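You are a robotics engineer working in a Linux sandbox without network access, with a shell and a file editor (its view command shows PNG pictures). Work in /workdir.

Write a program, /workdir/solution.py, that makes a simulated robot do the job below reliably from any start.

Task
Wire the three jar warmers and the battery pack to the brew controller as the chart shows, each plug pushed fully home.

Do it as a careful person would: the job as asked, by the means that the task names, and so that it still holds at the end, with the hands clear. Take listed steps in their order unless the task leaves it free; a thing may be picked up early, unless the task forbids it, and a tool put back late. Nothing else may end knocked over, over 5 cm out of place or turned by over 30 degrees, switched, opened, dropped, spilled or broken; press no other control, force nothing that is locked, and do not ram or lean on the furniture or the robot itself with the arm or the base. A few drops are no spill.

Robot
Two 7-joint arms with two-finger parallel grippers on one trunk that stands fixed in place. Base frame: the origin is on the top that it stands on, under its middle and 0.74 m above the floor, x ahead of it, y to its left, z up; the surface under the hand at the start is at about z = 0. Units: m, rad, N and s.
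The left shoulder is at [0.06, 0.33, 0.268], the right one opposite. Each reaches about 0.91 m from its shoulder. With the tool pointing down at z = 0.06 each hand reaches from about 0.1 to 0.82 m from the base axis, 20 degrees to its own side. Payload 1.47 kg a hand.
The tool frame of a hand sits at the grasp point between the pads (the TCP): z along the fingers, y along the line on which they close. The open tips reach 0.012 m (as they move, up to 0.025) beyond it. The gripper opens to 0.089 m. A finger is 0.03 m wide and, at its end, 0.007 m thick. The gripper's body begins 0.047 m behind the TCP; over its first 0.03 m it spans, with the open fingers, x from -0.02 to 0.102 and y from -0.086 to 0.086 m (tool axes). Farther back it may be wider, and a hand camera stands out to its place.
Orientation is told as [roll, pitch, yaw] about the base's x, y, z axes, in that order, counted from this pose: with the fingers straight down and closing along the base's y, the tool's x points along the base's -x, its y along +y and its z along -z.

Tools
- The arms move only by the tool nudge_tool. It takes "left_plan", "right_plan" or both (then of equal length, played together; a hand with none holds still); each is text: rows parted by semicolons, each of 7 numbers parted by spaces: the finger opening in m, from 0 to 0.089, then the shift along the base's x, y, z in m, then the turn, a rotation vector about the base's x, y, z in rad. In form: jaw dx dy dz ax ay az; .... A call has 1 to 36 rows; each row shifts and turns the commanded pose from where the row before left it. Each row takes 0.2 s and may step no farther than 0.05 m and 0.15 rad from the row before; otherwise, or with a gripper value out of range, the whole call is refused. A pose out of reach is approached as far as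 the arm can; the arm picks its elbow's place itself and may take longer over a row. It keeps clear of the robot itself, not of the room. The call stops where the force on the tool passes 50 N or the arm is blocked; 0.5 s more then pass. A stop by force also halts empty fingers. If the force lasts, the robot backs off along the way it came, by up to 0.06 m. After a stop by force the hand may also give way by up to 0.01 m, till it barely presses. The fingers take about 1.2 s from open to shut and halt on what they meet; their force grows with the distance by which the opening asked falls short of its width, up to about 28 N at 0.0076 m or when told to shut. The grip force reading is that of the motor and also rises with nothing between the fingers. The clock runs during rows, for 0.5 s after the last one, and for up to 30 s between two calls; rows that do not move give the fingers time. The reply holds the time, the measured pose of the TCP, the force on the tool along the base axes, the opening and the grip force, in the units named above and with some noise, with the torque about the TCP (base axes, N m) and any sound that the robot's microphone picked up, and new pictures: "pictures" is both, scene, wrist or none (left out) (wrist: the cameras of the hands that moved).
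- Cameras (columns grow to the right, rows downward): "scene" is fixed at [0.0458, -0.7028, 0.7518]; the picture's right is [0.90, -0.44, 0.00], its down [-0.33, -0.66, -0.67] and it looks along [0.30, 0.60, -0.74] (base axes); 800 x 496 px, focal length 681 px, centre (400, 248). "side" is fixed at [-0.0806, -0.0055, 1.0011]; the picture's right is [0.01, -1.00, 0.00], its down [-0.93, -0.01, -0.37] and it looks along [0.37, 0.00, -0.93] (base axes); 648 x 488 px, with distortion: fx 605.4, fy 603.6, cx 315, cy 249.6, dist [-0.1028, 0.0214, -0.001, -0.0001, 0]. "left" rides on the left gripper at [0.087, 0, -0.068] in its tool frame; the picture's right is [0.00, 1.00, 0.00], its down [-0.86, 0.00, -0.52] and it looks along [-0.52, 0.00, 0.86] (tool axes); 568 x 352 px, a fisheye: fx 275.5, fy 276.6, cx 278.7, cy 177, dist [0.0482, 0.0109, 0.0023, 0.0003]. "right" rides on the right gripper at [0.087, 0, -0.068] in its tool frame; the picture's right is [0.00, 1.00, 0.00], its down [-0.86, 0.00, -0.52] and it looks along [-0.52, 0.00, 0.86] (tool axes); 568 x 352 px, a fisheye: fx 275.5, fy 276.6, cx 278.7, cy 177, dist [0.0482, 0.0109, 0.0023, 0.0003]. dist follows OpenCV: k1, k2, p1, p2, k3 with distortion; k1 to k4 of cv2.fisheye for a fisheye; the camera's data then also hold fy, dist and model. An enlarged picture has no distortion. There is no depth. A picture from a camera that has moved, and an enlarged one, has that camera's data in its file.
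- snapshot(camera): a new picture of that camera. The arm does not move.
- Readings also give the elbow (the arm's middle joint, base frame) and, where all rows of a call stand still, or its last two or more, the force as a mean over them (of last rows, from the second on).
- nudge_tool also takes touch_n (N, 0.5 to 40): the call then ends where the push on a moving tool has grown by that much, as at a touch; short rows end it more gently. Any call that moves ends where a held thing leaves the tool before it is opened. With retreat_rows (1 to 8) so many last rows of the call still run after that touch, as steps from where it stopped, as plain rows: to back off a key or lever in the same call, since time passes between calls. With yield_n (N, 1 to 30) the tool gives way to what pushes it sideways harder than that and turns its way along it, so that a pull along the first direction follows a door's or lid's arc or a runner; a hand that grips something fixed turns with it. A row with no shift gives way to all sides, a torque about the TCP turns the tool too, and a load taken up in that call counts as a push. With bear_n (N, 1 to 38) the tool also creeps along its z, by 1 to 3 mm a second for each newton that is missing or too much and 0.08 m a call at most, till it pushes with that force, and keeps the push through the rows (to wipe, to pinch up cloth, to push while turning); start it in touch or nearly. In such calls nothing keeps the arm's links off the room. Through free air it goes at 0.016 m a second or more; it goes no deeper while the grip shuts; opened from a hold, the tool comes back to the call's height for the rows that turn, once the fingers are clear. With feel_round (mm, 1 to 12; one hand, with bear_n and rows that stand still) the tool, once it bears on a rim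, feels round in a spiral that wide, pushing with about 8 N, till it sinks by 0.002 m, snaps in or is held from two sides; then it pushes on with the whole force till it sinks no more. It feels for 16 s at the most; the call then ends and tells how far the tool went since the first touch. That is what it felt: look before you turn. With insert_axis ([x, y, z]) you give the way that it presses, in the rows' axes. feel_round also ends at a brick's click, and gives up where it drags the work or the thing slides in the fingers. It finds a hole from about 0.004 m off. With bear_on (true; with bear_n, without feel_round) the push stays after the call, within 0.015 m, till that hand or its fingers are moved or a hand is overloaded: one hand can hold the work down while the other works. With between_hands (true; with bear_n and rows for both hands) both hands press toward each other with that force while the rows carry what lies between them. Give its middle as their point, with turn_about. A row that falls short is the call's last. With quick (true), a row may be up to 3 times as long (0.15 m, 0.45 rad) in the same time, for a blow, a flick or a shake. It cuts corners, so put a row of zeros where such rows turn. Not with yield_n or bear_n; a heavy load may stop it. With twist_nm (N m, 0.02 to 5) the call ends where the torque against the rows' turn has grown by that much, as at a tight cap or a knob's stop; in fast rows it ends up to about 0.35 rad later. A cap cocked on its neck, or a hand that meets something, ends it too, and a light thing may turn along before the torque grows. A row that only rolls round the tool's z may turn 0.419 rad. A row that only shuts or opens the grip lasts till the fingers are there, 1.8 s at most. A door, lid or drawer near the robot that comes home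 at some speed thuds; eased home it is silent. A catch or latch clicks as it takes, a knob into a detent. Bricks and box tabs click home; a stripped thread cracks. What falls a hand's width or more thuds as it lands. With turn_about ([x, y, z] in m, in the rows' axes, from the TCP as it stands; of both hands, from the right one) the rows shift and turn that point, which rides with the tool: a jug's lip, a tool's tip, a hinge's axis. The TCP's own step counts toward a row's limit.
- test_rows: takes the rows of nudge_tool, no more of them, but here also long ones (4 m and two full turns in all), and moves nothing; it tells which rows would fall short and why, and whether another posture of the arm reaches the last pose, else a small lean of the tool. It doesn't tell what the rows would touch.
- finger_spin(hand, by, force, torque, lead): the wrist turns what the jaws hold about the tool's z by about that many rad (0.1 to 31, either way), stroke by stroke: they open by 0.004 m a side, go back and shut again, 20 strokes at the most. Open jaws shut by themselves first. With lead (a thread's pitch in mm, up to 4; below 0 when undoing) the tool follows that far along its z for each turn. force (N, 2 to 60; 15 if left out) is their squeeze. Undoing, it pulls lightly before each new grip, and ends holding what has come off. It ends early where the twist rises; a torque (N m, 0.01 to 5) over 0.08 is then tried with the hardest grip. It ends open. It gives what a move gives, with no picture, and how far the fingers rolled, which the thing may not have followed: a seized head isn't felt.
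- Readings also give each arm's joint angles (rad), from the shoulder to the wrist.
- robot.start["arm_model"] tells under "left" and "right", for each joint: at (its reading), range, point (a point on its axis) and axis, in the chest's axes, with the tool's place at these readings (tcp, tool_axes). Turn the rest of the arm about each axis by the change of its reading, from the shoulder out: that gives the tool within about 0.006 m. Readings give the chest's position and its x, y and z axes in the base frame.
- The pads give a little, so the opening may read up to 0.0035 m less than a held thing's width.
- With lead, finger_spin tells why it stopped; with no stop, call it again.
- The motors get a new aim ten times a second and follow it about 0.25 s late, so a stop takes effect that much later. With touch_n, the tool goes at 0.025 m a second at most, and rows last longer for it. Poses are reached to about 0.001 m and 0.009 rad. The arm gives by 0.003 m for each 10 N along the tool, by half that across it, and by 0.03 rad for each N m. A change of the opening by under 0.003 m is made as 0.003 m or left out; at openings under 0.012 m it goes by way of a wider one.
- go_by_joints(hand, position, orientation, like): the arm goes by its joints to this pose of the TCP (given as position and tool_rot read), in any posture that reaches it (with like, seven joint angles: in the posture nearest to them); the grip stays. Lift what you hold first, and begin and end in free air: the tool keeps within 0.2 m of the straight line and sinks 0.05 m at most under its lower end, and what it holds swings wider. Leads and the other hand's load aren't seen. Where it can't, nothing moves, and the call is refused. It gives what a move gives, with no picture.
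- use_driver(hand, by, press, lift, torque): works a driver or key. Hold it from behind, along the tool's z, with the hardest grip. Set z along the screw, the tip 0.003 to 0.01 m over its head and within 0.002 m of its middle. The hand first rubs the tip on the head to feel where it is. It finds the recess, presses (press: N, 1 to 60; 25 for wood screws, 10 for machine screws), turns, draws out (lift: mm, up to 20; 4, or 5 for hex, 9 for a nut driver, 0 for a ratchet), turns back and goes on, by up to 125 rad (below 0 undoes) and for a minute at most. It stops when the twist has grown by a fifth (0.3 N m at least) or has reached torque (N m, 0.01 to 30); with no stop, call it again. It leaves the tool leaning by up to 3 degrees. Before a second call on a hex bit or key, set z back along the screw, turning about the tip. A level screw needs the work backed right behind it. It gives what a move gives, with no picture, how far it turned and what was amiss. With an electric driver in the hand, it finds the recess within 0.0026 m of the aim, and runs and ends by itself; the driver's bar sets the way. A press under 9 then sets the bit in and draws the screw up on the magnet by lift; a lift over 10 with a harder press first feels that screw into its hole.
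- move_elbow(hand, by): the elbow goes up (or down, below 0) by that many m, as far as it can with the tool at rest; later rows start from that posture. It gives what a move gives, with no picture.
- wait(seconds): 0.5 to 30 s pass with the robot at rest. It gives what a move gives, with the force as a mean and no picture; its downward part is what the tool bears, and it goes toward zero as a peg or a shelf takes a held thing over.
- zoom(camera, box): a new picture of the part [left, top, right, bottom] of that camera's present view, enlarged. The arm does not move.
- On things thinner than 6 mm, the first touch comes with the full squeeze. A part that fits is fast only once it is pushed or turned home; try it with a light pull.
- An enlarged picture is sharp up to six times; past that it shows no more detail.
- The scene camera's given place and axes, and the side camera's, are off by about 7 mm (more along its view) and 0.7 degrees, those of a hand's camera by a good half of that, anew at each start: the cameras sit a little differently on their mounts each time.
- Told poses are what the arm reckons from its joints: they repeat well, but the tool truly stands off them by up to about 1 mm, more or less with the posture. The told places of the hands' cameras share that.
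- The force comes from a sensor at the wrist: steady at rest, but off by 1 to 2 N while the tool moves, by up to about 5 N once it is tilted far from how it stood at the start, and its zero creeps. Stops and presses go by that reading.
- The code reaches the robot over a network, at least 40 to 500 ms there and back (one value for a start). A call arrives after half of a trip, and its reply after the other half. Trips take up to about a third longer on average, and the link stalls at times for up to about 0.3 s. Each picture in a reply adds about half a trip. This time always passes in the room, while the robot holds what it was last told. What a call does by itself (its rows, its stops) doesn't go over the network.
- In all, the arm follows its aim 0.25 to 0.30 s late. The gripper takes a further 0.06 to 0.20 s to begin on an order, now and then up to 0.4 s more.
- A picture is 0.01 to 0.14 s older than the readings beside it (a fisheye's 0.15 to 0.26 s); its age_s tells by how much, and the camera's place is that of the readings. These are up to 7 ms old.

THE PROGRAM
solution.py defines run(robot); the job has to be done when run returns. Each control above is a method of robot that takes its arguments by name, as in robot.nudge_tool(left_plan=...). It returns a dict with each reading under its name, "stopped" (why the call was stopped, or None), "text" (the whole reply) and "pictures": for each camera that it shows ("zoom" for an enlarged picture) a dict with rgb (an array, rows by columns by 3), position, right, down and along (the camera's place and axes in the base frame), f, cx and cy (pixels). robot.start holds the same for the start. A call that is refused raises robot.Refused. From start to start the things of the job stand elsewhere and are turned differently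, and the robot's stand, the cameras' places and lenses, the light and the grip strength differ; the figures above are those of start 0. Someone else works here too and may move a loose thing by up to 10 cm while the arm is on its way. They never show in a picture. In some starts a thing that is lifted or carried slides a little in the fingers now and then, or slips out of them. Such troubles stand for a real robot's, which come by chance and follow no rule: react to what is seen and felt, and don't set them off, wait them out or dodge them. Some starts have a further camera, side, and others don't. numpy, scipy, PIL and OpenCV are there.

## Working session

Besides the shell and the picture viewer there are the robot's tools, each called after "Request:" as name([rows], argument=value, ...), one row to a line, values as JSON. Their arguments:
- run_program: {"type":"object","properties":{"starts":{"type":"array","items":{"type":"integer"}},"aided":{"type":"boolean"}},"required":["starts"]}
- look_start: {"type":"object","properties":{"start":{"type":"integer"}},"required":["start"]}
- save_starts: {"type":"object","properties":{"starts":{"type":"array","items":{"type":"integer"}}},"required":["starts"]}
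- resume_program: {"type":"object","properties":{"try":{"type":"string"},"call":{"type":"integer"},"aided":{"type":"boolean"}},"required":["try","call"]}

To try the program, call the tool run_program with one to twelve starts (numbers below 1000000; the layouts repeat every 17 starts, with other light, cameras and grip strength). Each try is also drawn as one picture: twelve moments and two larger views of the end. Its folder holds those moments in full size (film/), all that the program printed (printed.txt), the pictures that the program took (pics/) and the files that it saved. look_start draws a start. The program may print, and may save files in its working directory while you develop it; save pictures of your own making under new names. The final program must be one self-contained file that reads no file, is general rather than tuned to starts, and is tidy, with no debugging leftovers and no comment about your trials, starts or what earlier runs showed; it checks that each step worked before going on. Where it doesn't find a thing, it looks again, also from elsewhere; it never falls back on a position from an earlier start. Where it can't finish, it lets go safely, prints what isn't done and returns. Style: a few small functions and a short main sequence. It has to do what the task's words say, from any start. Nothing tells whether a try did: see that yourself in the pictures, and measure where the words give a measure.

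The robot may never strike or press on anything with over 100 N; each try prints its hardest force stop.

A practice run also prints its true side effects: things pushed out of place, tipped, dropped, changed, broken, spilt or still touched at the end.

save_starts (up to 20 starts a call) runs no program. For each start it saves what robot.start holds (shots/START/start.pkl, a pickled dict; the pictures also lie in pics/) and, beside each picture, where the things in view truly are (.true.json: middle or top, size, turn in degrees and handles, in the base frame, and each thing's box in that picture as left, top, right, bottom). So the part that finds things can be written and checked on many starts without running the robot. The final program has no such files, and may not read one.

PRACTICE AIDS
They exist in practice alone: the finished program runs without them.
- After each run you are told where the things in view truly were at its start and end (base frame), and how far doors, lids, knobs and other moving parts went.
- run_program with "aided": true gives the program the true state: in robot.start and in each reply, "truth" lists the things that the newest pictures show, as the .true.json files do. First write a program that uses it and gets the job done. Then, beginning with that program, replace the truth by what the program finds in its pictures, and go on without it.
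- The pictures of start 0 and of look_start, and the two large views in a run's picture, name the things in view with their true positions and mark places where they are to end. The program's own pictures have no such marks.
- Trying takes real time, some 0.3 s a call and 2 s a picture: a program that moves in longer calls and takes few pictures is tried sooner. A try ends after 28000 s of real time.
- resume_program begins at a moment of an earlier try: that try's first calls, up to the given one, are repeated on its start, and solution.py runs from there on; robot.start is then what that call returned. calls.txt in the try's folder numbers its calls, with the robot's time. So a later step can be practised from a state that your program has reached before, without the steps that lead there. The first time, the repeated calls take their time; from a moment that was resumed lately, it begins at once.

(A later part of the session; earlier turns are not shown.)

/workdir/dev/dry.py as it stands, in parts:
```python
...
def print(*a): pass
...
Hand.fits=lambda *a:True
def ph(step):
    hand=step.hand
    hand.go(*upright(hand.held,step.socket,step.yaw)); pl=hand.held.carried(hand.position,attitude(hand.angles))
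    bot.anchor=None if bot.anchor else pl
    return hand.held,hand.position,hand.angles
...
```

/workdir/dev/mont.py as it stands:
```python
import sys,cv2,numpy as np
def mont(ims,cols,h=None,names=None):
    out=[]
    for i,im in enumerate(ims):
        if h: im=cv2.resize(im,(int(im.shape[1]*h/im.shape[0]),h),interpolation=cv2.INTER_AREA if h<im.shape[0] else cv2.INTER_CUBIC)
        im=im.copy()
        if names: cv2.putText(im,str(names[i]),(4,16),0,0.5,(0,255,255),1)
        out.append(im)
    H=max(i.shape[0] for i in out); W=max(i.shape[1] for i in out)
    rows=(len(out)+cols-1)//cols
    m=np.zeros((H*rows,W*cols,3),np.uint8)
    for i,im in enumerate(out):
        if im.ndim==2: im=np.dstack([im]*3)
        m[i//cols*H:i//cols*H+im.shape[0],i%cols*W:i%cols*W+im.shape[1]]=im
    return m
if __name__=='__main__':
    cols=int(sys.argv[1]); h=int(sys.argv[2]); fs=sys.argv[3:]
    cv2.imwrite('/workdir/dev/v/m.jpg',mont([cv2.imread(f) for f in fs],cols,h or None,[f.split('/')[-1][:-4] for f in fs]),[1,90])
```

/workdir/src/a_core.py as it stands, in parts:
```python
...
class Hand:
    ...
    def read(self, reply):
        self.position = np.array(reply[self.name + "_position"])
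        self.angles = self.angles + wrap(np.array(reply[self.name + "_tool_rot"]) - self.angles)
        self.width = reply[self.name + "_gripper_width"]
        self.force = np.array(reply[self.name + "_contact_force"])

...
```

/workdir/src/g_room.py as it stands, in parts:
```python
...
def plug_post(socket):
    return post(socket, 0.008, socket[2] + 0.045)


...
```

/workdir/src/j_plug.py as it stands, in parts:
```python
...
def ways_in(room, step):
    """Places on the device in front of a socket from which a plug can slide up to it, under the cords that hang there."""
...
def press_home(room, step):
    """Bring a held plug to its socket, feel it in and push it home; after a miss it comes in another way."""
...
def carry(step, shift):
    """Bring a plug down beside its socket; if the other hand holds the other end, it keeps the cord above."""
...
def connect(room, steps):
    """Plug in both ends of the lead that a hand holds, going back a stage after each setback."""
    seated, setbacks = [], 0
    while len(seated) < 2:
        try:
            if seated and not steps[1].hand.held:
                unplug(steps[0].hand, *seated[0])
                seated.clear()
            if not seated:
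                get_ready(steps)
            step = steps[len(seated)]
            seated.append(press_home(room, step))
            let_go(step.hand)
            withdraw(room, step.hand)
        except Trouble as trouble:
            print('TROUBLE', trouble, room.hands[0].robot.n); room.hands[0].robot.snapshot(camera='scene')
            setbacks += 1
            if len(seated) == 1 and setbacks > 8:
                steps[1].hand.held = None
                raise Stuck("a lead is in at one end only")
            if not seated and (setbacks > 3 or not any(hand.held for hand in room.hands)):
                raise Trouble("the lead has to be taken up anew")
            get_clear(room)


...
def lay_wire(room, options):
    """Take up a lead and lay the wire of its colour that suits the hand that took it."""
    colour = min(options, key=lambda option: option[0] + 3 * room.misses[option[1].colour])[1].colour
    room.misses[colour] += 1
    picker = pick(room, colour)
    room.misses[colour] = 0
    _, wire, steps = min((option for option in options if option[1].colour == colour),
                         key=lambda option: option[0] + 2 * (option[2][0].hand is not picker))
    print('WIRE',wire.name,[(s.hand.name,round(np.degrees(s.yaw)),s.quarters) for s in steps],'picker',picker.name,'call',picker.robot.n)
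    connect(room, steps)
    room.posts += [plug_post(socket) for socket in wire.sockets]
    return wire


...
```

```bash
cd /workdir; python - <<'E'
s=open('dev/dry.py').read()
s=s.replace("""def ph(step):
    hand=step.hand
""","""def ph(room,step):
    hand=step.hand; ways=ways_in(room,step); builtins.print('      ways',[tuple(np.round(w[:2]*1000).astype(int).tolist()) for w in ways]); carry(step,ways[0])
""")
open('dev/dry.py','w').write(s)
E
cat dev/off.py | head -30; time python dev/dry.py 03 2>&1 | tail -90
```

```text
import sys,glob,json,os,time,pickle
sys.path.insert(0,'/workdir/dev')
from mont import mont
for f in sorted(glob.glob("/workdir/src/[a-y]*.py")): exec(compile(open(f).read(),f,'exec'))
np.set_printoptions(precision=4,suppress=True,linewidth=200)
def pic(f):
    f=f.replace('.png','').replace('.json','')
    d=json.load(open(f+'.json')); d={k:(np.array(v) if isinstance(v,list) else v) for k,v in d.items()}
    d['rgb']=cv2.imread(f+'.png')[:,:,::-1].copy(); return d
def zooms(run): return [pic(f) for f in sorted(glob.glob(f'/workdir/runs/{run}*/pics/*_zoom.png'))]
def show(ims,cols,h=None,names=None,rgb=True):
    ims=[(np.clip(i,0,255).astype(np.uint8) if i.dtype!=bool else i.astype(np.uint8)*255) for i in ims]
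    ims=[(np.dstack([i]*3) if i.ndim==2 else i[:,:,::-1]).copy() for i in ims]
    cv2.imwrite('/workdir/dev/v/m.jpg',mont(ims,cols,h,names),[1,90])
def draw(view,plug,im=None,col=(255,255,0),k=1):
    im=np.clip(view.rgb,0,255).astype(np.uint8) if im is None else im
    at,rim=plug.outline(view)
    for p in at[rim]: cv2.circle(im,tuple(np.round((p+0.5)*k-0.5).astype(int).tolist()),1,col,-1)
    a,b=[tuple(np.round((view.pixels(plug.along(d))+0.5)*k-0.5).astype(int).tolist()) for d in (0,PIN[plug.colour])]
    cv2.line(im,a,b,(0,255,0),1); return im
def crop(view,plug,size=0.07,out=280):
    c=view.pixels(plug.along(-0.012)); h=size/2*view.focal[0]/np.linalg.norm(plug.front-view.origin); k=out/2/h
    im=cv2.warpAffine(np.clip(view.rgb,0,255).astype(np.uint8),np.array([[k,0,out/2-k*c[0]],[0,k,out/2-k*c[1]]]),(out,out),flags=cv2.INTER_CUBIC)
    at,rim=plug.outline(view)
    T=lambda p: tuple(np.round((p-c)*k+out/2).astype(int).tolist())
    for p in at[rim]: cv2.circle(im,T(p),1,(255,255,0),-1)
    cv2.line(im,T(view.pixels(plug.front)),T(view.pixels(plug.along(PIN[plug.colour]))),(0,255,0),1)
    return im

def run7(s):
LAYOUT 0.184 -0.029
  L-red2 [('left', 0, 0), ('right', -20, 0)] picker left call 0 3
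      ways [(-27, 0), (-20, -13), (-20, 13), (-13, 0), (-27, 13), (-27, -13)]
      ways [(-27, 0), (-20, 13), (-13, 0), (-27, 13)]
     carry:87 gap (0.139, 'upper', 'wrist') cord 0.207 room 0.004 sv 0.072 
     carry:88 gap (0.138, 'upper', 'wrist') cord 0.207 room 0.004 sv 0.072 
  L-blue2 [('right', 0, 0), ('left', 5, 0)] picker right call 0 144
      ways [(-27, 0), (-20, -13), (-20, 13), (-13, 0), (-27, 13), (-27, -13)]
      ways [(-27, 0), (-20, -13), (-20, 13), (-13, 0), (-27, -13)]
  R-red3 [('left', 0, 0), ('right', 20, 0)] picker left call 0 286
     change_places:102 gap (0.152, 'finger', 'wrist') cord 0.296 room 0.085 sv 0.110 
      ways [(-27, 0), (-20, -13), (-20, 13), (-13, 0), (-27, 13), (-27, -13)]
      ways [(-20, -13), (-13, 0), (-27, -13)]
  M-blue1 [('right', -5, 0), ('left', 10, 0)] picker right call 0 432
      ways [(-27, 0), (-20, -13), (-20, 13), (-13, 0), (-27, 13), (-27, -13)]
      ways [(-13, 0)]
     carry:87 gap (0.14, 'wrist', 'upper') cord 0.189 room 0.004 sv 0.079 
     carry:88 gap (0.141, 'wrist', 'upper') cord 0.189 room 0.004 sv 0.078 
  M-red1 [('left', 0, 0), ('right', -5, 0)] picker left call 0 574
      ways [(-27, 0), (-20, -13), (-20, 13), (-13, 0), (-27, 13), (-27, -13)]
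      ways [(-20, 13)]
     carry:87 gap (0.134, 'upper', 'wrist') cord 0.215 room 0.002 sv 0.068 
     carry:88 gap (0.135, 'upper', 'wrist') cord 0.214 room 0.002 sv 0.068 
     ph:74 gap (0.144, 'upper', 'wrist') cord 0.176 room 0.002 sv 0.093 
     release:131 gap (0.15, 'upper', 'wrist') cord 0.000 room 0.004 sv 0.096 
     let_go:110 gap (0.149, 'upper', 'wrist') cord 0.000 room 0.004 sv 0.075 
     withdraw:55 gap (0.128, 'upper', 'wrist') cord 0.000 room 0.004 sv 0.070 
  R-blue3 [('right', -10, 0), ('left', 0, 0)] picker right call 0 717
     change_places:102 gap (0.152, 'wrist', 'finger') cord 0.296 room 0.085 sv 0.110 
      ways [(-20, -13), (-13, 0), (-27, -13)]
      ways [(-27, 0), (-20, -13), (-20, 13), (-13, 0), (-27, 13), (-27, -13)]
  power [('left', 0, 0), ('right', -180, 0)] picker right call 0 859
     sight_plug:53 gap (0.264, 'wrist', 'finger') cord 0.000 room 0.212 sv 0.018 
     sight_plug:58 gap (0.058, 'wrist', 'fore') cord 0.000 room 0.306 sv 0.018 
     sight_plug:53 gap (0.073, 'finger', 'wrist') cord 0.000 room 0.274 sv 0.009 
     sight_plug:58 gap (0.043, 'fore', 'wrist') cord 0.000 room 0.296 sv 0.009 
      ways [(-27, 0), (-20, -13), (-20, 13), (-13, 0), (-27, 13), (-27, -13)]
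      ways [(-27, 0), (-20, -13), (-20, 13), (-13, 0), (-27, 13), (-27, -13)]
LAYOUT 0.234 0.021
  M-blue1 [('left', 0, 0), ('right', 0, 0)] picker left call 0 3
      ways [(-27, 0), (-20, -13), (-20, 13), (-13, 0), (-27, 13), (-27, -13)]
      ways [(-20, -13), (-20, 13), (-13, 0)]
     carry:87 gap (0.231, 'upper', 'wrist') cord 0.193 room 0.005 sv 0.088 
     carry:88 gap (0.229, 'upper', 'wrist') cord 0.192 room 0.005 sv 0.045 
     ph:74 gap (0.218, 'upper', 'wrist') cord 0.149 room 0.015 sv 0.026 
     let_go:110 gap (0.218, 'upper', 'wrist') cord 0.000 room 0.025 sv 0.033 
  R-blue3 [('right', -5, 0), ('left', 0, 0)] picker right call 0 146
      ways [(-27, 0), (-20, -13), (-20, 13), (-13, 0), (-27, 13), (-27, -13)]
      ways [(-27, 0), (-20, -13), (-20, 13), (-13, 0), (-27, 13), (-27, -13)]
  L-blue2 [('left', 5, 0), ('right', 0, 0)] picker left call 0 288
     change_places:102 gap (0.152, 'finger', 'wrist') cord 0.296 room 0.085 sv 0.110 
      ways [(-27, 0), (-20, -13), (-20, 13), (-13, 0), (-27, 13), (-27, -13)]
      ways [(-27, 0), (-13, 0), (-27, -13)]
     carry:87 gap (0.232, 'upper', 'wrist') cord 0.238 room 0.002 sv 0.092 
     carry:88 gap (0.245, 'upper', 'wrist') cord 0.237 room 0.002 sv 0.052 
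     ph:74 gap (0.249, 'upper', 'wrist') cord 0.201 room 0.015 sv 0.035 
     release:131 gap (0.25, 'upper', 'wrist') cord 0.000 room 0.028 sv 0.035 
     let_go:110 gap (0.249, 'upper', 'wrist') cord 0.000 room 0.028 sv 0.035 
  R-red3 [('right', -5, 0), ('left', 0, 0)] picker right call 0 431
      ways [(-27, 0), (-20, -13), (-20, 13), (-13, 0), (-27, 13), (-27, -13)]
      ways [(-27, 0), (-20, -13), (-20, 13), (-13, 0), (-27, 13), (-27, -13)]
     carry:87 gap (0.247, 'wrist', 'upper') cord 0.241 room 0.006 sv 0.092 
     carry:88 gap (0.258, 'wrist', 'upper') cord 0.241 room 0.006 sv 0.053 
  M-red1 [('left', 0, 0), ('right', 0, 0)] picker left call 0 574
      ways [(-27, 0), (-20, -13), (-20, 13), (-13, 0), (-27, 13), (-27, -13)]
      ways [(-27, 0), (-20, -13), (-20, 13), (-13, 0), (-27, 13), (-27, -13)]
  L-red2 [('right', 0, 0), ('left', 0, 0)] picker right call 0 717
     change_places:102 gap (0.152, 'wrist', 'finger') cord 0.296 room 0.085 sv 0.110 
      ways [(-27, 0), (-20, -13), (-20, 13), (-13, 0), (-27, 13), (-27, -13)]
      ways [(-27, 0), (-13, 0), (-27, 13), (-27, -13)]
  power [('left', 0, 0), ('right', -180, 0)] picker right call 0 860
     sight_plug:53 gap (0.264, 'wrist', 'finger') cord 0.000 room 0.220 sv 0.018 
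     sight_plug:58 gap (0.059, 'wrist', 'fore') cord 0.000 room 0.306 sv 0.019 
     sight_plug:53 gap (0.073, 'finger', 'wrist') cord 0.000 room 0.274 sv 0.009 
     sight_plug:58 gap (0.043, 'fore', 'wrist') cord 0.000 room 0.296 sv 0.009 
      ways [(-27, 0), (-20, -13), (-20, 13), (-13, 0), (-27, 13), (-27, -13)]
      ways [(-27, 0), (-20, -13), (-20, 13), (-13, 0), (-27, 13), (-27, -13)]
real	0m18.031s
user	0m18.043s
sys	0m0.096s
```

```bash
cd /workdir; python - <<'E'
s=open('src/j_plug.py').read()
s=s.replace("""            seated.append(press_home(room, step))
""","""            seated.append(press_home(room, step))
            room.posts.append(plug_post(step.socket))
""").replace("""    room.posts += [plug_post(socket) for socket in wire.sockets]
""","")
open('src/j_plug.py','w').write(s)
E
python dev/dry.py 1245 2>&1 | grep -v "ways.*,.*,.*,.*,.*,.*" | grep -v "change_places\|sight_plug" | tail -90; dev/mk.sh src/z_main.py; cat dev/pl.py; cat dev/pl2.py; cat dev/sum.py; cat dev/lg.py
```

```text
LAYOUT 0.234 -0.029
  M-blue1 [('left', 0, 0), ('right', 0, 0)] picker left call 0 3
  R-blue3 [('right', -20, 0), ('left', 0, 0)] picker right call 0 146
  L-blue2 [('left', 0, 0), ('right', 0, 0)] picker left call 0 288
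  M-red1 [('right', 0, 0), ('left', 0, 0)] picker right call 0 430
  R-red3 [('left', 0, 0), ('right', 0, 0)] picker left call 0 574
  L-red2 [('right', 0, 0), ('left', 0, 0)] picker right call 0 716
      ways [(-13, 0), (-27, 13)]
  power [('left', 0, 0), ('right', -180, 0)] picker right call 0 859
LAYOUT 0.284 -0.029
  M-blue1 [('left', 0, 0), ('right', 0, 0)] picker left call 0 3
     carry:84 gap (0.111, 'wrist', 'finger') cord 0.237 room 0.039 sv 0.017 
     withdraw:55 gap (0.085, 'camera', 'finger') cord 0.253 room 0.013 sv 0.037 
     ph:74 gap (0.272, 'upper', 'wrist') cord 0.153 room 0.068 sv 0.035 
     release:131 gap (0.275, 'upper', 'wrist') cord 0.000 room 0.081 sv 0.035 
     let_go:110 gap (0.275, 'upper', 'wrist') cord 0.000 room 0.081 sv 0.035 
  R-blue3 [('right', -20, 0), ('left', 0, 0)] picker right call 0 146
  L-blue2 [('left', 5, 0), ('right', 0, 0)] picker left call 0 288
  M-red1 [('right', -5, 0), ('left', 0, 0)] picker right call 0 430
     ph:74 gap (0.278, 'wrist', 'upper') cord 0.174 room 0.070 sv 0.037 
     release:131 gap (0.281, 'wrist', 'upper') cord 0.000 room 0.083 sv 0.037 
     let_go:110 gap (0.281, 'wrist', 'upper') cord 0.000 room 0.083 sv 0.038 
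  R-red3 [('left', 0, 0), ('right', 0, 0)] picker left call 0 573
     withdraw:55 gap (0.085, 'camera', 'finger') cord 0.253 room 0.013 sv 0.037 
  L-red2 [('right', 0, 0), ('left', 0, 0)] picker right call 0 716
  power [('left', 0, 0), ('right', -180, 0)] picker right call 0 858
LAYOUT 0.184 -0.129
  power [('left', 270, 1), ('right', -180, 0)] picker right call 0 2
  M-blue1 [('right', -25, 0), ('left', 0, 0)] picker right call 0 173
  R-blue3 [('left', -30, 0), ('right', -45, 0)] picker left call 0 316
  L-blue2 [('right', 0, 0), ('left', 0, 0)] picker right call 0 456
  M-red1 [('left', 0, 0), ('right', 10, 0)] picker left call 0 601
  L-red2 [('right', 0, 0), ('left', 0, 0)] picker right call 0 744
  R-red3 [('left', -10, 0), ('right', -10, 0)] picker left call 0 888
     carry:84 gap (0.074, 'wrist', 'upper') cord 0.293 room 0.015 sv 0.030 
     carry:84 gap (0.029, 'wrist', 'upper') cord 0.238 room 0.011 sv 0.090 
     ph:74 gap (0.029, 'wrist', 'upper') cord 0.251 room 0.009 sv 0.106 
     let_go:110 gap (0.028, 'wrist', 'upper') cord 0.251 room 0.009 sv 0.103 
LAYOUT 0.284 -0.079
  R-blue3 [('left', 0, 0), ('right', -20, 0)] picker left call 0 3
     carry:84 gap (0.074, 'wrist', 'upper') cord 0.293 room 0.047 sv 0.021 
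     withdraw:57 gap (0.077, 'wrist', 'upper') cord 0.253 room 0.061 sv 0.009 
  M-blue1 [('right', -10, 0), ('left', 0, 0)] picker right call 0 144
  L-blue2 [('left', 5, 0), ('right', -10, 0)] picker left call 0 287
  M-red1 [('right', -5, 0), ('left', 0, 0)] picker right call 0 428
  R-red3 [('left', 0, 0), ('right', 0, 0)] picker left call 0 572
     withdraw:57 gap (0.097, 'finger', 'finger') cord 0.253 room 0.095 sv 0.030 
  L-red2 [('right', 0, 0), ('left', 0, 0)] picker right call 0 714
  power [('left', 0, 0), ('right', -180, 0)] picker right call 0 857
     carry:84 gap (0.027, 'wrist', 'upper') cord 0.241 room 0.008 sv 0.093 
1323 solution.py
# one line per insertion
import sys,re,glob
def nums(s): return [float(x) for x in re.findall(r'-?\d+\.\d*(?:e-?\d+)?',s)]
for d in sorted(glob.glob(f'/workdir/runs/{sys.argv[1]}*')):
    out=[];cur=None;caught={}
    for l in open(d+'/log.txt'):
        if l.startswith('GRIP caught'):
            m=re.match(r'GRIP caught (\w+) (\w+) call (\d+) width (\S+) truth (.*)',l); caught[m[1]]=m[5]
        if l.startswith('GRIP hover'):
            m=re.match(r'GRIP hover (\w+) (\w+) call (\d+) width (\S+) truth (.*?) \(\'front',l)
            cur=f"{m[3]} {m[1][0]} {m[2][0]} {m[5].replace(' ','')}"
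        elif l.startswith('  touched'):
            v=nums(l); cur+=f" T{v[2]*1000:.1f}"
        elif l.startswith('  felt'):
            v=nums(l); cur+=f" F({v[0]*1000:.1f},{v[1]*1000:.1f},{v[2]*1000:.1f}){'' if 'True' in l else 'x'}"
        elif l.startswith('  pushed'):
            v=nums(l); cur+=f" {v[2]*1000:.1f}/{v[5]:.0f}{'s' if 'True' in l else ''}"
        elif l.startswith('GRIP pressed'):
            m=re.search(r'truth (.*?) \(\'front',l); out.append(cur+' OK '+m[1].replace(' ','')); cur=None
        elif l.startswith('TROUBLE') and cur: out.append(cur+' FAIL'); cur=None
    print('==',d[-10:])
    for o in out:
        if len(sys.argv)<3 or sys.argv[2] in o: print(re.sub(r'(?<![0-9])0\.','.',o)[:420])
import sys,re,glob,numpy as np
def nums(s): return [float(x) for x in re.findall(r'-?\d+\.\d*(?:e-?\d+)?',s)]
for d in sorted(glob.glob(f'/workdir/runs/{sys.argv[1]}*')):
    out=[];P=[];last=None;prev=None
    for l in open(d+'/log.txt'):
        m=re.match(r'  \[\d+\] t=\S+ nudge_tool \w p(\[.*?\]) r\[.*?\] f(\[.*?\])',l)
        if m: prev,last=last,(eval(m[1]),eval(m[2]))
        if l.startswith('GRIP hover'): m=re.match(r'GRIP hover (\w+) (\w+) call (\d+)',l); name=m[3]+m[2][0]; P=[]
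        elif l.startswith('  touched'): P=[]
        elif l.startswith('  pushed'): v=nums(l); P.append((v[2]*1000,v[5],'True' in l))
        elif l.startswith('GRIP pressed') and P:
            pre=max([f for z,f,s in P if not s],default=0); post=[(z,f) for z,f,s in P if s]
            c='-' if len(post)<2 else '%.0f'%(1000*(post[-2][0]-post[-1][0])/max(post[-1][1]-post[-2][1],1))
            out.append(f"{name} {pre:.0f}|{c}|{(last[0][2]-prev[0][2])*1000:.1f}@{last[1][2]:.0f}")
    print(d[-2:],'; '.join(out))
import sys,glob,re
for d in sorted(glob.glob(f'/workdir/runs/{sys.argv[1]}*')):
    print('==',d.split('/')[-1])
    skip=sys.argv[2].split(',') if len(sys.argv)>2 else []
    for l in open(d+'/log.txt'):
        if l.startswith(('  [','/work')) or any(l.startswith(s) for s in skip):
            m=re.search(r"heard: (?!snap)[^']*|stopped in row[^']*(force|block|left the)[^']*",l)
            if m: print('   !',l[:8],m[0][:150])
            continue
        l=re.sub(r'(?<![0-9])0\.','.',l).replace(', ',',').replace('front-socket','fs')
        print(re.sub(r' +',' ',l.rstrip())[:200])
import sys,re
run=sys.argv[1]; a=int(sys.argv[2]) if len(sys.argv)>2 else 0; b=int(sys.argv[3]) if len(sys.argv)>3 else 9999
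n=0
for l in open(f'/workdir/runs/{run}/log.txt'):
    m=re.match(r'  \[(\d+)\]',l)
    if m: n=int(m[1])
    if not a<=n<=b or re.search(r'\] (zoom|snapshot|test_rows: every)',l): continue
    l=re.sub(r"'stops so far[^']*',? ?",'',l); l=re.sub(r"\{'hand'.*?\}",'',l)
    l=re.sub(r' q\[.*?\]','',l); l=re.sub(r'(?<![0-9])0\.','.',l.replace('nudge_tool ','')).replace(', ',',').replace('the commanded pose is now the measured one','')
    print(l.rstrip()[:330])
```

Request:
run_program(starts=[38,26,31,20,22,23,24,33,18,28,36,0], aided=true)

```text
start 38: the program ran to its end; ended at 2412 s after 1128 calls; force stops 1, the hardest at 58 N; side effects: none; picture: runs/026_start38/film.png
truly, at the start (base frame, m): red lead middle [0.116, 0.128, 0.003]; red plug middle [0.079, 0.036, 0.007], turned 171.0 degrees; red plug middle [0.119, 0.029, 0.007], turned 170.0 degrees; red lead middle [0.351, -0.366, 0.003]; red plug middle [0.331, -0.269, 0.007], turned -180.0 degrees; red plug middle [0.371, -0.269, 0.007], turned -180.0 degrees; red lead middle [0.338, 0.266, 0.003]; red plug middle [0.318, 0.169, 0.007], turned -180.0 degrees; red plug middle [0.358, 0.169, 0.007], turned 180.0 degrees; blue lead middle [0.45, -0.393, 0.003]; blue plug middle [0.411, -0.299, 0.007], turned -169.0 degrees; blue plug middle [0.451, -0.291, 0.007], turned -169.0 degrees; blue lead middle [0.229, 0.245, 0.003]; blue plug middle [0.197, 0.148, 0.007], turned 173.0 degrees; blue plug middle [0.237, 0.143, 0.007], turned 173.0 degrees; blue lead middle [0.404, 0.271, 0.003]
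truly, at the end (base frame, m): red lead middle [0.28, 0.005, 0.132]; red plug middle [0.219, 0.054, 0.046], turned -7.0 degrees; red plug middle [0.314, -0.029, 0.044], turned 90.0 degrees; red lead middle [0.304, 0.051, 0.096]; red plug middle [0.219, 0.021, 0.046], turned -18.0 degrees; red plug middle [0.315, 0.09, 0.042], turned -92.0 degrees; red lead middle [0.292, -0.049, 0.061]; red plug middle [0.315, -0.146, 0.042], turned 91.0 degrees; red plug middle [0.219, -0.01, 0.046], turned 16.0 degrees; blue lead middle [0.298, -0.043, 0.089]; blue plug middle [0.315, 0.046, 0.04], turned -91.0 degrees; blue plug middle [0.219, -0.08, 0.044], turned 11.0 degrees; blue lead middle [0.281, -0.16, 0.13]; blue plug middle [0.219, -0.112, 0.044], turned -10.0 degrees; blue plug middle [0.315, -0.19, 0.04], turned 91.0 degrees; blue lead middle [0.288, -0.01, 0.092]

start 26: the program ran to its end; ended at 1709 s after 774 calls; force stops 0; side effects: none; picture: runs/026_start26/film.png
truly, at the start (base frame, m): red lead middle [0.104, 0.169, 0.003]; red plug middle [0.052, 0.084, 0.007], turned 161.0 degrees; red plug middle [0.09, 0.07, 0.007], turned 161.0 degrees; red lead middle [0.35, -0.366, 0.003]; red plug middle [0.331, -0.269, 0.007], turned -180.0 degrees; red plug middle [0.371, -0.269, 0.007], turned 180.0 degrees; red lead middle [0.343, 0.262, 0.003]; red plug middle [0.317, 0.166, 0.007], turned 177.0 degrees; red plug middle [0.356, 0.164, 0.007], turned 176.0 degrees; blue lead middle [0.423, -0.367, 0.003]; blue plug middle [0.403, -0.267, 0.007], turned -180.0 degrees; blue plug middle [0.443, -0.267, 0.007], turned 180.0 degrees; blue lead middle [0.193, 0.247, 0.003]; blue plug middle [0.21, 0.147, 0.007], turned -159.0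 degrees; blue plug middle [0.247, 0.161, 0.007], turned -160.0 degrees; blue lead middle [0.429, 0.263, 0.003]
truly, at the end (base frame, m): red lead middle [0.297, 0.025, 0.123]; red plug middle [0.219, 0.054, 0.046], turned -5.0 degrees; red plug middle [0.315, -0.028, 0.042], turned 91.0 degrees; red lead middle [0.245, -0.101, 0.067]; red plug middle [0.315, -0.146, 0.042], turned -105.0 degrees; red plug middle [0.219, -0.01, 0.046], turned 19.0 degrees; red lead middle [0.299, 0.024, 0.066]; red plug middle [0.219, 0.022, 0.046], turned -21.0 degrees; red plug middle [0.315, 0.09, 0.042], turned 91.0 degrees; blue lead middle [0.264, -0.099, 0.111]; blue plug middle [0.315, -0.072, 0.04], turned -89.0 degrees; blue plug middle [0.219, -0.048, 0.044], turned 8.0 degrees; blue lead middle [0.274, -0.171, 0.127]; blue plug middle [0.219, -0.112, 0.044], turned -12.0 degrees; blue plug middle [0.315, -0.19, 0.04], turned 92.0 degrees; blue lead middle [0.25, 0.003, 0.12]

start 31: the program crashed; ended at 826 s after 349 calls; force stops 0; side effects: none; picture: runs/026_start31/film.png
truly, at the start (base frame, m): red lead middle [0.054, 0.172, 0.003]; red plug middle [0.093, 0.081, 0.007], turned -145.0 degrees; red plug middle [0.126, 0.104, 0.007], turned -145.0 degrees; red lead middle [0.351, -0.466, 0.003]; red plug middle [0.331, -0.369, 0.007], turned -180.0 degrees; red plug middle [0.371, -0.369, 0.007], turned -180.0 degrees; red lead middle [0.345, 0.159, 0.003]; red plug middle [0.32, 0.063, 0.007], turned 177.0 degrees; red plug middle [0.359, 0.061, 0.007], turned 177.0 degrees; blue lead middle [0.479, -0.484, 0.003]; blue plug middle [0.437, -0.391, 0.007], turned -167.0 degrees; blue plug middle [0.476, -0.382, 0.007], turned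 -167.0 degrees; blue lead middle [0.225, 0.182, 0.003]; blue plug middle [0.242, 0.082, 0.007], turned -159.0 degrees; blue plug middle [0.28, 0.096, 0.007], turned -159.0 degrees; blue lead middle [0.398, 0.226, 0.003]
truly, at the end (base frame, m): red lead middle [0.054, 0.172, 0.003]; red plug middle [0.093, 0.081, 0.007], turned -145.0 degrees; red plug middle [0.125, 0.103, 0.007], turned -145.0 degrees; red lead middle [0.263, -0.117, 0.114]; red plug middle [0.315, -0.128, 0.042], turned -99.0 degrees; red plug middle [0.219, -0.046, 0.046], turned 13.0 degrees; red lead middle [0.345, 0.159, 0.003]; red plug middle [0.319, 0.063, 0.007], turned 176.0 degrees; red plug middle [0.359, 0.061, 0.007], turned 177.0 degrees; blue lead middle [0.479, -0.484, 0.003]; blue plug middle [0.437, -0.391, 0.007], turned -167.0 degrees; blue plug middle [0.476, -0.382, 0.007], turned -167.0 degrees; blue lead middle [0.225, 0.185, 0.003]; blue plug middle [0.248, 0.089, 0.007], turned -153.0 degrees; blue plug middle [0.281, 0.099, 0.007], turned -156.0 degrees; blue lead middle [0.398, 0.226, 0.003]
Traceback (most recent call last):
  File "solution.py", line 1321, in run
    try: return _run(_Log(robot))
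                ~~~~^^^^^^^^^^^^^
  File "solution.py", line 1255, in run
    done = wire_up(room, wires)
  File "solution.py", line 1237, in wire_up
    done |= {lay_wire(room, ranking(done))}
             ~~~~~~~~^^^^^^^^^^^^^^^^^^^^^
  File "solution.py", line 1187, in lay_wire
    connect(room, steps)
    ~~~~~~~^^^^^^^^^^^^^
  File "solution.py", line 1145, in connect
    get_ready(steps)
    ~~~~~~~~~^^^^^^^
  File "solution.py", line 1113, in get_ready
    catch(lower.hand, lower.quarters)
    ~~~~~^^^^^^^^^^^^^^^^^^^^^^^^^^^^
  File "solution.py", line 960, in catch
    holder, colour = catcher.other, catcher.other.held.colour
                                    ^^^^^^^^^^^^^^^^^^^^^^^^^
AttributeError: 'NoneType' object has no attribute 'colour'

start 20: the program ran to its end; ended at 1940 s after 750 calls; force stops 0; side effects: none; picture: runs/026_start20/film.png
truly, at the start (base frame, m): red lead middle [0.08, 0.17, 0.003]; red plug middle [0.098, 0.072, 0.007], turned -158.0 degrees; red plug middle [0.135, 0.087, 0.007], turned -158.0 degrees; red lead middle [0.351, -0.366, 0.003]; red plug middle [0.331, -0.269, 0.007], turned -180.0 degrees; red plug middle [0.371, -0.269, 0.007], turned -180.0 degrees; red lead middle [0.34, 0.276, 0.003]; red plug middle [0.318, 0.179, 0.007], turned 179.0 degrees; red plug middle [0.358, 0.179, 0.007], turned 179.0 degrees; blue lead middle [0.49, -0.386, 0.003]; blue plug middle [0.423, -0.309, 0.007], turned -151.0 degrees; blue plug middle [0.458, -0.289, 0.007], turned -151.0 degrees; blue lead middle [0.25, 0.298, 0.003]; blue plug middle [0.242, 0.197, 0.007], turned -173.0 degrees; blue plug middle [0.282, 0.202, 0.007], turned -173.0 degrees; blue lead middle [0.409, 0.266, 0.003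]
truly, at the end (base frame, m): red lead middle [0.264, -0.095, 0.091]; red plug middle [0.219, -0.01, 0.046], turned 19.0 degrees; red plug middle [0.315, -0.146, 0.042], turned 90.0 degrees; red lead middle [0.293, 0.04, 0.065]; red plug middle [0.219, 0.054, 0.046], turned -4.0 degrees; red plug middle [0.315, -0.028, 0.042], turned -91.0 degrees; red lead middle [0.301, 0.021, 0.079]; red plug middle [0.219, 0.022, 0.046], turned -21.0 degrees; red plug middle [0.315, 0.09, 0.042], turned 90.0 degrees; blue lead middle [0.289, -0.045, 0.114]; blue plug middle [0.315, 0.046, 0.04], turned -90.0 degrees; blue plug middle [0.219, -0.08, 0.044], turned 0.0 degrees; blue lead middle [0.281, -0.087, 0.121]; blue plug middle [0.219, -0.048, 0.044], turned 8.0 degrees; blue plug middle [0.315, -0.072, 0.04], turned 93.0 degrees; blue lead middle [0.288, -0.114, 0.066]

start 22: the program ran to its end; ended at 1706 s after 727 calls; force stops 0; side effects: none; picture: runs/026_start22/film.png
truly, at the start (base frame, m): red lead middle [0.202, 0.25, 0.003]; red plug middle [0.137, 0.173, 0.007], turned 150.0 degrees; red plug middle [0.172, 0.156, 0.007], turned 153.0 degrees; red lead middle [0.404, -0.379, 0.003]; red plug middle [0.381, -0.281, 0.007], turned -176.0 degrees; red plug middle [0.418, -0.281, 0.007], turned -176.0 degrees; red lead middle [0.388, 0.261, 0.003]; red plug middle [0.367, 0.164, 0.007], turned 180.0 degrees; red plug middle [0.407, 0.164, 0.007], turned 180.0 degrees; blue lead middle [0.463, -0.376, 0.003]; blue plug middle [0.459, -0.277, 0.007], turned 172.0 degrees; blue plug middle [0.498, -0.278, 0.007], turned 170.0 degrees; blue lead middle [0.285, 0.253, 0.003]; blue plug middle [0.273, 0.153, 0.007], turned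 -176.0 degrees; blue plug middle [0.312, 0.155, 0.007], turned -173.0 degrees; blue lead middle [0.459, 0.266, 0.003]
truly, at the end (base frame, m): red lead middle [0.342, 0.023, 0.109]; red plug middle [0.268, 0.023, 0.046], turned 0.0 degrees; red plug middle [0.365, 0.09, 0.042], turned 90.0 degrees; red lead middle [0.35, 0.04, 0.081]; red plug middle [0.269, 0.054, 0.046], turned 0.0 degrees; red plug middle [0.365, -0.028, 0.042], turned -91.0 degrees; red lead middle [0.344, -0.047, 0.102]; red plug middle [0.365, -0.146, 0.042], turned 90.0 degrees; red plug middle [0.269, -0.01, 0.046], turned 0.0 degrees; blue lead middle [0.347, -0.05, 0.094]; blue plug middle [0.365, 0.046, 0.04], turned -91.0 degrees; blue plug middle [0.269, -0.08, 0.044], turned 1.0 degrees; blue lead middle [0.354, -0.036, 0.096]; blue plug middle [0.269, -0.048, 0.044], turned -2.0 degrees; blue plug middle [0.365, -0.072, 0.04], turned 94.0 degrees; blue lead middle [0.341, -0.112, 0.094]

start 23: the program ran to its end; ended at 1581 s after 715 calls; force stops 0; side effects: none; picture: runs/026_start23/film.png
truly, at the start (base frame, m): red lead middle [0.201, 0.271, 0.003]; red plug middle [0.177, 0.174, 0.007], turned 178.0 degrees; red plug middle [0.217, 0.173, 0.007], turned 178.0 degrees; red lead middle [0.4, -0.316, 0.003]; red plug middle [0.381, -0.219, 0.007], turned -180.0 degrees; red plug middle [0.421, -0.219, 0.007], turned 180.0 degrees; red lead middle [0.389, 0.316, 0.003]; red plug middle [0.368, 0.219, 0.007], turned -180.0 degrees; red plug middle [0.408, 0.219, 0.007], turned 180.0 degrees; blue lead middle [0.479, -0.344, 0.003]; blue plug middle [0.478, -0.242, 0.007], turned 169.0 degrees; blue plug middle [0.518, -0.249, 0.007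], turned 169.0 degrees; blue lead middle [0.291, 0.343, 0.003]; blue plug middle [0.281, 0.242, 0.007], turned -175.0 degrees; blue plug middle [0.321, 0.246, 0.007], turned -175.0 degrees; blue lead middle [0.459, 0.316, 0.003]
truly, at the end (base frame, m): red lead middle [0.307, 0.132, 0.124]; red plug middle [0.366, 0.14, 0.042], turned 95.0 degrees; red plug middle [0.269, 0.072, 0.046], turned 1.0 degrees; red lead middle [0.305, 0.029, 0.102]; red plug middle [0.365, 0.022, 0.042], turned -90.0 degrees; red plug middle [0.27, 0.103, 0.046], turned 5.0 degrees; red lead middle [0.343, -0.007, 0.103]; red plug middle [0.365, -0.096, 0.042], turned 91.0 degrees; red plug middle [0.269, 0.04, 0.046], turned 0.0 degrees; blue lead middle [0.345, -0.002, 0.089]; blue plug middle [0.365, 0.096, 0.04], turned -91.0 degrees; blue plug middle [0.269, -0.03, 0.044], turned 3.0 degrees; blue lead middle [0.342, -0.046, 0.084]; blue plug middle [0.269, 0.002, 0.044], turned -3.0 degrees; blue plug middle [0.365, -0.022, 0.04], turned 94.0 degrees; blue lead middle [0.343, -0.059, 0.074]

start 24: the program ran to its end; ended at 2196 s after 917 calls; force stops 0; side effects: white lead6 is still touched; picture: runs/026_start24/film.png
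truly, at the start (base frame, m): red lead middle [0.167, 0.127, 0.004]; red plug middle [0.099, 0.056, 0.007], turned 146.0 degrees; red plug middle [0.132, 0.033, 0.007], turned 146.0 degrees; red lead middle [0.351, -0.366, 0.003]; red plug middle [0.331, -0.269, 0.007], turned -180.0 degrees; red plug middle [0.371, -0.269, 0.007], turned -180.0 degrees; red lead middle [0.337, 0.255, 0.003]; red plug middle [0.318, 0.157, 0.007], turned -179.0 degrees; red plug middle [0.358, 0.158, 0.007], turned -179.0 degrees; blue lead middle [0.451, -0.389, 0.003]; blue plug middle [0.427, -0.29, 0.007], turned -178.0 degrees; blue plug middle [0.467, -0.288, 0.007], turned -178.0 degrees; blue lead middle [0.201, 0.244, 0.003]; blue plug middle [0.178, 0.146, 0.007], turned 178.0 degrees; blue plug middle [0.218, 0.144, 0.007], turned 178.0 degrees; blue lead middle [0.409, 0.266, 0.003]
truly, at the end (base frame, m): red lead middle [0.286, 0.007, 0.129]; red plug middle [0.219, 0.054, 0.046], turned -9.0 degrees; red plug middle [0.316, -0.028, 0.042], turned 91.0 degrees; red lead middle [0.286, 0.014, 0.063]; red plug middle [0.315, 0.09, 0.042], turned -90.0 degrees; red plug middle [0.219, 0.022, 0.046], turned -15.0 degrees; red lead middle [0.293, -0.047, 0.065]; red plug middle [0.315, -0.145, 0.042], turned 91.0 degrees; red plug middle [0.219, -0.01, 0.046], turned 18.0 degrees; blue lead middle [0.304, -0.045, 0.099]; blue plug middle [0.315, 0.046, 0.04], turned -90.0 degrees; blue plug middle [0.219, -0.08, 0.044], turned 2.0 degrees; blue lead middle [0.298, -0.136, 0.095]; blue plug middle [0.219, -0.112, 0.044], turned -100.0 degrees; blue plug middle [0.315, -0.19, 0.04], turned -180.0 degrees; blue lead middle [0.268, 0.022, 0.071]

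start 33: the program ran to its end; ended at 1761 s after 791 calls; force stops 0; side effects: none; picture: runs/026_start33/film.png
truly, at the start (base frame, m): red lead middle [0.183, 0.256, 0.003]; red plug middle [0.155, 0.16, 0.007], turned 176.0 degrees; red plug middle [0.195, 0.157, 0.007], turned 176.0 degrees; red lead middle [0.4, -0.366, 0.003]; red plug middle [0.381, -0.269, 0.007], turned -180.0 degrees; red plug middle [0.421, -0.269, 0.007], turned 180.0 degrees; red lead middle [0.389, 0.266, 0.003]; red plug middle [0.368, 0.169, 0.007], turned -180.0 degrees; red plug middle [0.408, 0.169, 0.007], turned 180.0 degrees; blue lead middle [0.473, -0.367, 0.003]; blue plug middle [0.453, -0.267, 0.007], turned -180.0 degrees; blue plug middle [0.493, -0.267, 0.007], turned 180.0 degrees; blue lead middle [0.275, 0.321, 0.003]; blue plug middle [0.245, 0.224, 0.007], turned 174.0 degrees; blue plug middle [0.285, 0.22, 0.007], turned 174.0 degrees; blue lead middle [0.459, 0.299, 0.003]
truly, at the end (base frame, m): red lead middle [0.34, 0.024, 0.114]; red plug middle [0.269, 0.022, 0.046], turned -1.0 degrees; red plug middle [0.365, 0.09, 0.042], turned 91.0 degrees; red lead middle [0.303, -0.022, 0.105]; red plug middle [0.365, -0.028, 0.042], turned -90.0 degrees; red plug middle [0.27, 0.054, 0.046], turned 0.0 degrees; red lead middle [0.339, -0.053, 0.113]; red plug middle [0.365, -0.146, 0.042], turned 90.0 degrees; red plug middle [0.269, -0.01, 0.046], turned 0.0 degrees; blue lead middle [0.347, -0.05, 0.095]; blue plug middle [0.365, 0.046, 0.04], turned -90.0 degrees; blue plug middle [0.269, -0.08, 0.044], turned 3.0 degrees; blue lead middle [0.35, -0.045, 0.096]; blue plug middle [0.269, -0.048, 0.044], turned -3.0 degrees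; blue plug middle [0.365, -0.072, 0.04], turned 93.0 degrees; blue lead middle [0.342, -0.115, 0.09]

start 18: the program ran to its end; ended at 1589 s after 696 calls; force stops 0; side effects: none; picture: runs/026_start18/film.png
truly, at the start (base frame, m): red lead middle [0.239, 0.213, 0.003]; red plug middle [0.183, 0.136, 0.007], turned 162.0 degrees; red plug middle [0.218, 0.113, 0.007], turned 156.0 degrees; red lead middle [0.42, -0.379, 0.004]; red plug middle [0.428, -0.278, 0.007], turned 165.0 degrees; red plug middle [0.468, -0.293, 0.007], turned 166.0 degrees; red lead middle [0.439, 0.266, 0.003]; red plug middle [0.418, 0.169, 0.007], turned -180.0 degrees; red plug middle [0.458, 0.169, 0.007], turned 180.0 degrees; blue lead middle [0.536, -0.393, 0.003]; blue plug middle [0.511, -0.297, 0.007], turned 179.0 degrees; blue plug middle [0.552, -0.29, 0.007], turned -179.0 degrees; blue lead middle [0.275, 0.259, 0.004]; blue plug middle [0.259, 0.158, 0.007], turned -177.0 degrees; blue plug middle [0.3, 0.161, 0.007], turned -178.0 degrees; blue lead middle [0.502, 0.328, 0.003]
truly, at the end (base frame, m): red lead middle [0.367, -0.093, 0.119]; red plug middle [0.32, -0.01, 0.046], turned 1.0 degrees; red plug middle [0.415, -0.146, 0.042], turned 90.0 degrees; red lead middle [0.399, 0.043, 0.091]; red plug middle [0.319, 0.054, 0.046], turned 1.0 degrees; red plug middle [0.415, -0.028, 0.042], turned -95.0 degrees; red lead middle [0.353, 0.088, 0.12]; red plug middle [0.415, 0.09, 0.042], turned 95.0 degrees; red plug middle [0.319, 0.022, 0.046], turned 0.0 degrees; blue lead middle [0.397, -0.05, 0.093]; blue plug middle [0.415, 0.046, 0.04], turned -90.0 degrees; blue plug middle [0.319, -0.08, 0.044], turned 3.0 degrees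; blue lead middle [0.389, -0.097, 0.094]; blue plug middle [0.319, -0.048, 0.044], turned -7.0 degrees; blue plug middle [0.415, -0.072, 0.04], turned 93.0 degrees; blue lead middle [0.393, -0.112, 0.08]

start 28: the program ran to its end; ended at 1632 s after 705 calls; force stops 0; side effects: none; picture: runs/026_start28/film.png
truly, at the start (base frame, m): red lead middle [0.305, 0.248, 0.014]; red plug middle [0.261, 0.16, 0.007], turned -119.0 degrees; red plug middle [0.291, 0.153, 0.007], turned 84.0 degrees; red lead middle [0.447, -0.401, 0.003]; red plug middle [0.431, -0.302, 0.007], turned 179.0 degrees; red plug middle [0.47, -0.305, 0.007], turned 176.0 degrees; red lead middle [0.439, 0.216, 0.003]; red plug middle [0.418, 0.119, 0.007], turned -180.0 degrees; red plug middle [0.458, 0.119, 0.007], turned 180.0 degrees; blue lead middle [0.522, -0.439, 0.003]; blue plug middle [0.519, -0.337, 0.007], turned 172.0 degrees; blue plug middle [0.554, -0.343, 0.007], turned 173.0 degrees; blue lead middle [0.367, 0.216, 0.003]; blue plug middle [0.347, 0.117, 0.007], turned 180.0 degrees; blue plug middle [0.387, 0.117, 0.007], turned -180.0 degrees; blue lead middle [0.509, 0.216, 0.003]
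truly, at the end (base frame, m): red lead middle [0.396, -0.105, 0.114]; red plug middle [0.415, -0.196, 0.042], turned 1.0 degrees; red plug middle [0.319, -0.06, 0.046], turned 90.0 degrees; red lead middle [0.394, -0.004, 0.127]; red plug middle [0.319, -0.028, 0.046], turned 0.0 degrees; red plug middle [0.415, 0.04, 0.042], turned -90.0 degrees; red lead middle [0.39, 0.008, 0.071]; red plug middle [0.415, -0.077, 0.042], turned 90.0 degrees; red plug middle [0.319, 0.004, 0.046], turned -1.0 degrees; blue lead middle [0.395, -0.101, 0.084]; blue plug middle [0.415, -0.004, 0.04], turned -91.0 degrees; blue plug middle [0.319, -0.13, 0.044], turned 3.0 degrees; blue lead middle [0.408, -0.178, 0.098]; blue plug middle [0.319, -0.162, 0.044], turned -22.0 degrees; blue plug middle [0.415, -0.24, 0.04], turned 94.0 degrees; blue lead middle [0.379, -0.06, 0.082]

start 36: the program ran to its end; ended at 1866 s after 783 calls; force stops 0; side effects: none; picture: runs/026_start36/film.png
truly, at the start (base frame, m): red lead middle [0.125, 0.127, 0.003]; red plug middle [0.161, 0.034, 0.007], turned -147.0 degrees; red plug middle [0.194, 0.056, 0.007], turned -147.0 degrees; red lead middle [0.446, -0.432, 0.003]; red plug middle [0.43, -0.334, 0.007], turned 177.0 degrees; red plug middle [0.47, -0.335, 0.007], turned 177.0 degrees; red lead middle [0.439, 0.273, 0.003]; red plug middle [0.416, 0.176, 0.007], turned 179.0 degrees; red plug middle [0.456, 0.175, 0.007], turned 178.0 degrees; blue lead middle [0.552, -0.442, 0.003]; blue plug middle [0.528, -0.343, 0.007], turned -178.0 degrees; blue plug middle [0.568, -0.342, 0.007], turned -178.0 degrees; blue lead middle [0.236, 0.175, 0.003]; blue plug middle [0.263, 0.078, 0.007], turned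 -153.0 degrees; blue plug middle [0.298, 0.096, 0.007], turned -153.0 degrees; blue lead middle [0.509, 0.243, 0.003]
truly, at the end (base frame, m): red lead middle [0.393, -0.028, 0.117]; red plug middle [0.319, 0.004, 0.046], turned -1.0 degrees; red plug middle [0.415, -0.078, 0.042], turned 91.0 degrees; red lead middle [0.392, -0.002, 0.128]; red plug middle [0.319, -0.028, 0.046], turned 0.0 degrees; red plug middle [0.415, 0.04, 0.042], turned -90.0 degrees; red lead middle [0.383, -0.129, 0.123]; red plug middle [0.319, -0.06, 0.046], turned 0.0 degrees; red plug middle [0.415, -0.196, 0.042], turned 90.0 degrees; blue lead middle [0.397, -0.1, 0.089]; blue plug middle [0.415, -0.004, 0.04], turned -92.0 degrees; blue plug middle [0.319, -0.13, 0.044], turned 1.0 degrees; blue lead middle [0.406, -0.18, 0.103]; blue plug middle [0.319, -0.162, 0.044], turned -22.0 degrees; blue plug middle [0.415, -0.24, 0.04], turned 94.0 degrees; blue lead middle [0.382, -0.061, 0.082]

start 0: the program ran to its end; ended at 1819 s after 695 calls; force stops 0; side effects: none; picture: runs/026_start0/film.png
truly, at the start (base frame, m): red lead middle [0.148, 0.146, 0.003]; red plug middle [0.13, 0.048, 0.007], turned -178.0 degrees; red plug middle [0.17, 0.049, 0.007], turned -178.0 degrees; red lead middle [0.401, -0.366, 0.003]; red plug middle [0.381, -0.269, 0.007], turned -180.0 degrees; red plug middle [0.421, -0.269, 0.007], turned -180.0 degrees; red lead middle [0.386, 0.287, 0.003]; red plug middle [0.369, 0.189, 0.007], turned -178.0 degrees; red plug middle [0.409, 0.191, 0.007], turned -178.0 degrees; blue lead middle [0.473, -0.366, 0.003]; blue plug middle [0.453, -0.266, 0.007], turned -180.0 degrees; blue plug middle [0.493, -0.266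, 0.007], turned -180.0 degrees; blue lead middle [0.287, 0.239, 0.003]; blue plug middle [0.262, 0.141, 0.007], turned 177.0 degrees; blue plug middle [0.302, 0.139, 0.007], turned 177.0 degrees; blue lead middle [0.457, 0.285, 0.003]
truly, at the end (base frame, m): red lead middle [0.324, -0.085, 0.123]; red plug middle [0.269, -0.01, 0.046], turned 0.0 degrees; red plug middle [0.365, -0.146, 0.042], turned 90.0 degrees; red lead middle [0.343, 0.016, 0.101]; red plug middle [0.365, 0.09, 0.042], turned -90.0 degrees; red plug middle [0.27, 0.022, 0.046], turned 0.0 degrees; red lead middle [0.348, 0.029, 0.114]; red plug middle [0.269, 0.054, 0.046], turned -1.0 degrees; red plug middle [0.365, -0.028, 0.042], turned 91.0 degrees; blue lead middle [0.349, -0.048, 0.094]; blue plug middle [0.365, 0.046, 0.04], turned -88.0 degrees; blue plug middle [0.269, -0.08, 0.044], turned 2.0 degrees; blue lead middle [0.348, -0.051, 0.11]; blue plug middle [0.269, -0.048, 0.044], turned -3.0 degrees; blue plug middle [0.365, -0.072, 0.04], turned 93.0 degrees; blue lead middle [0.343, -0.118, 0.09]
```

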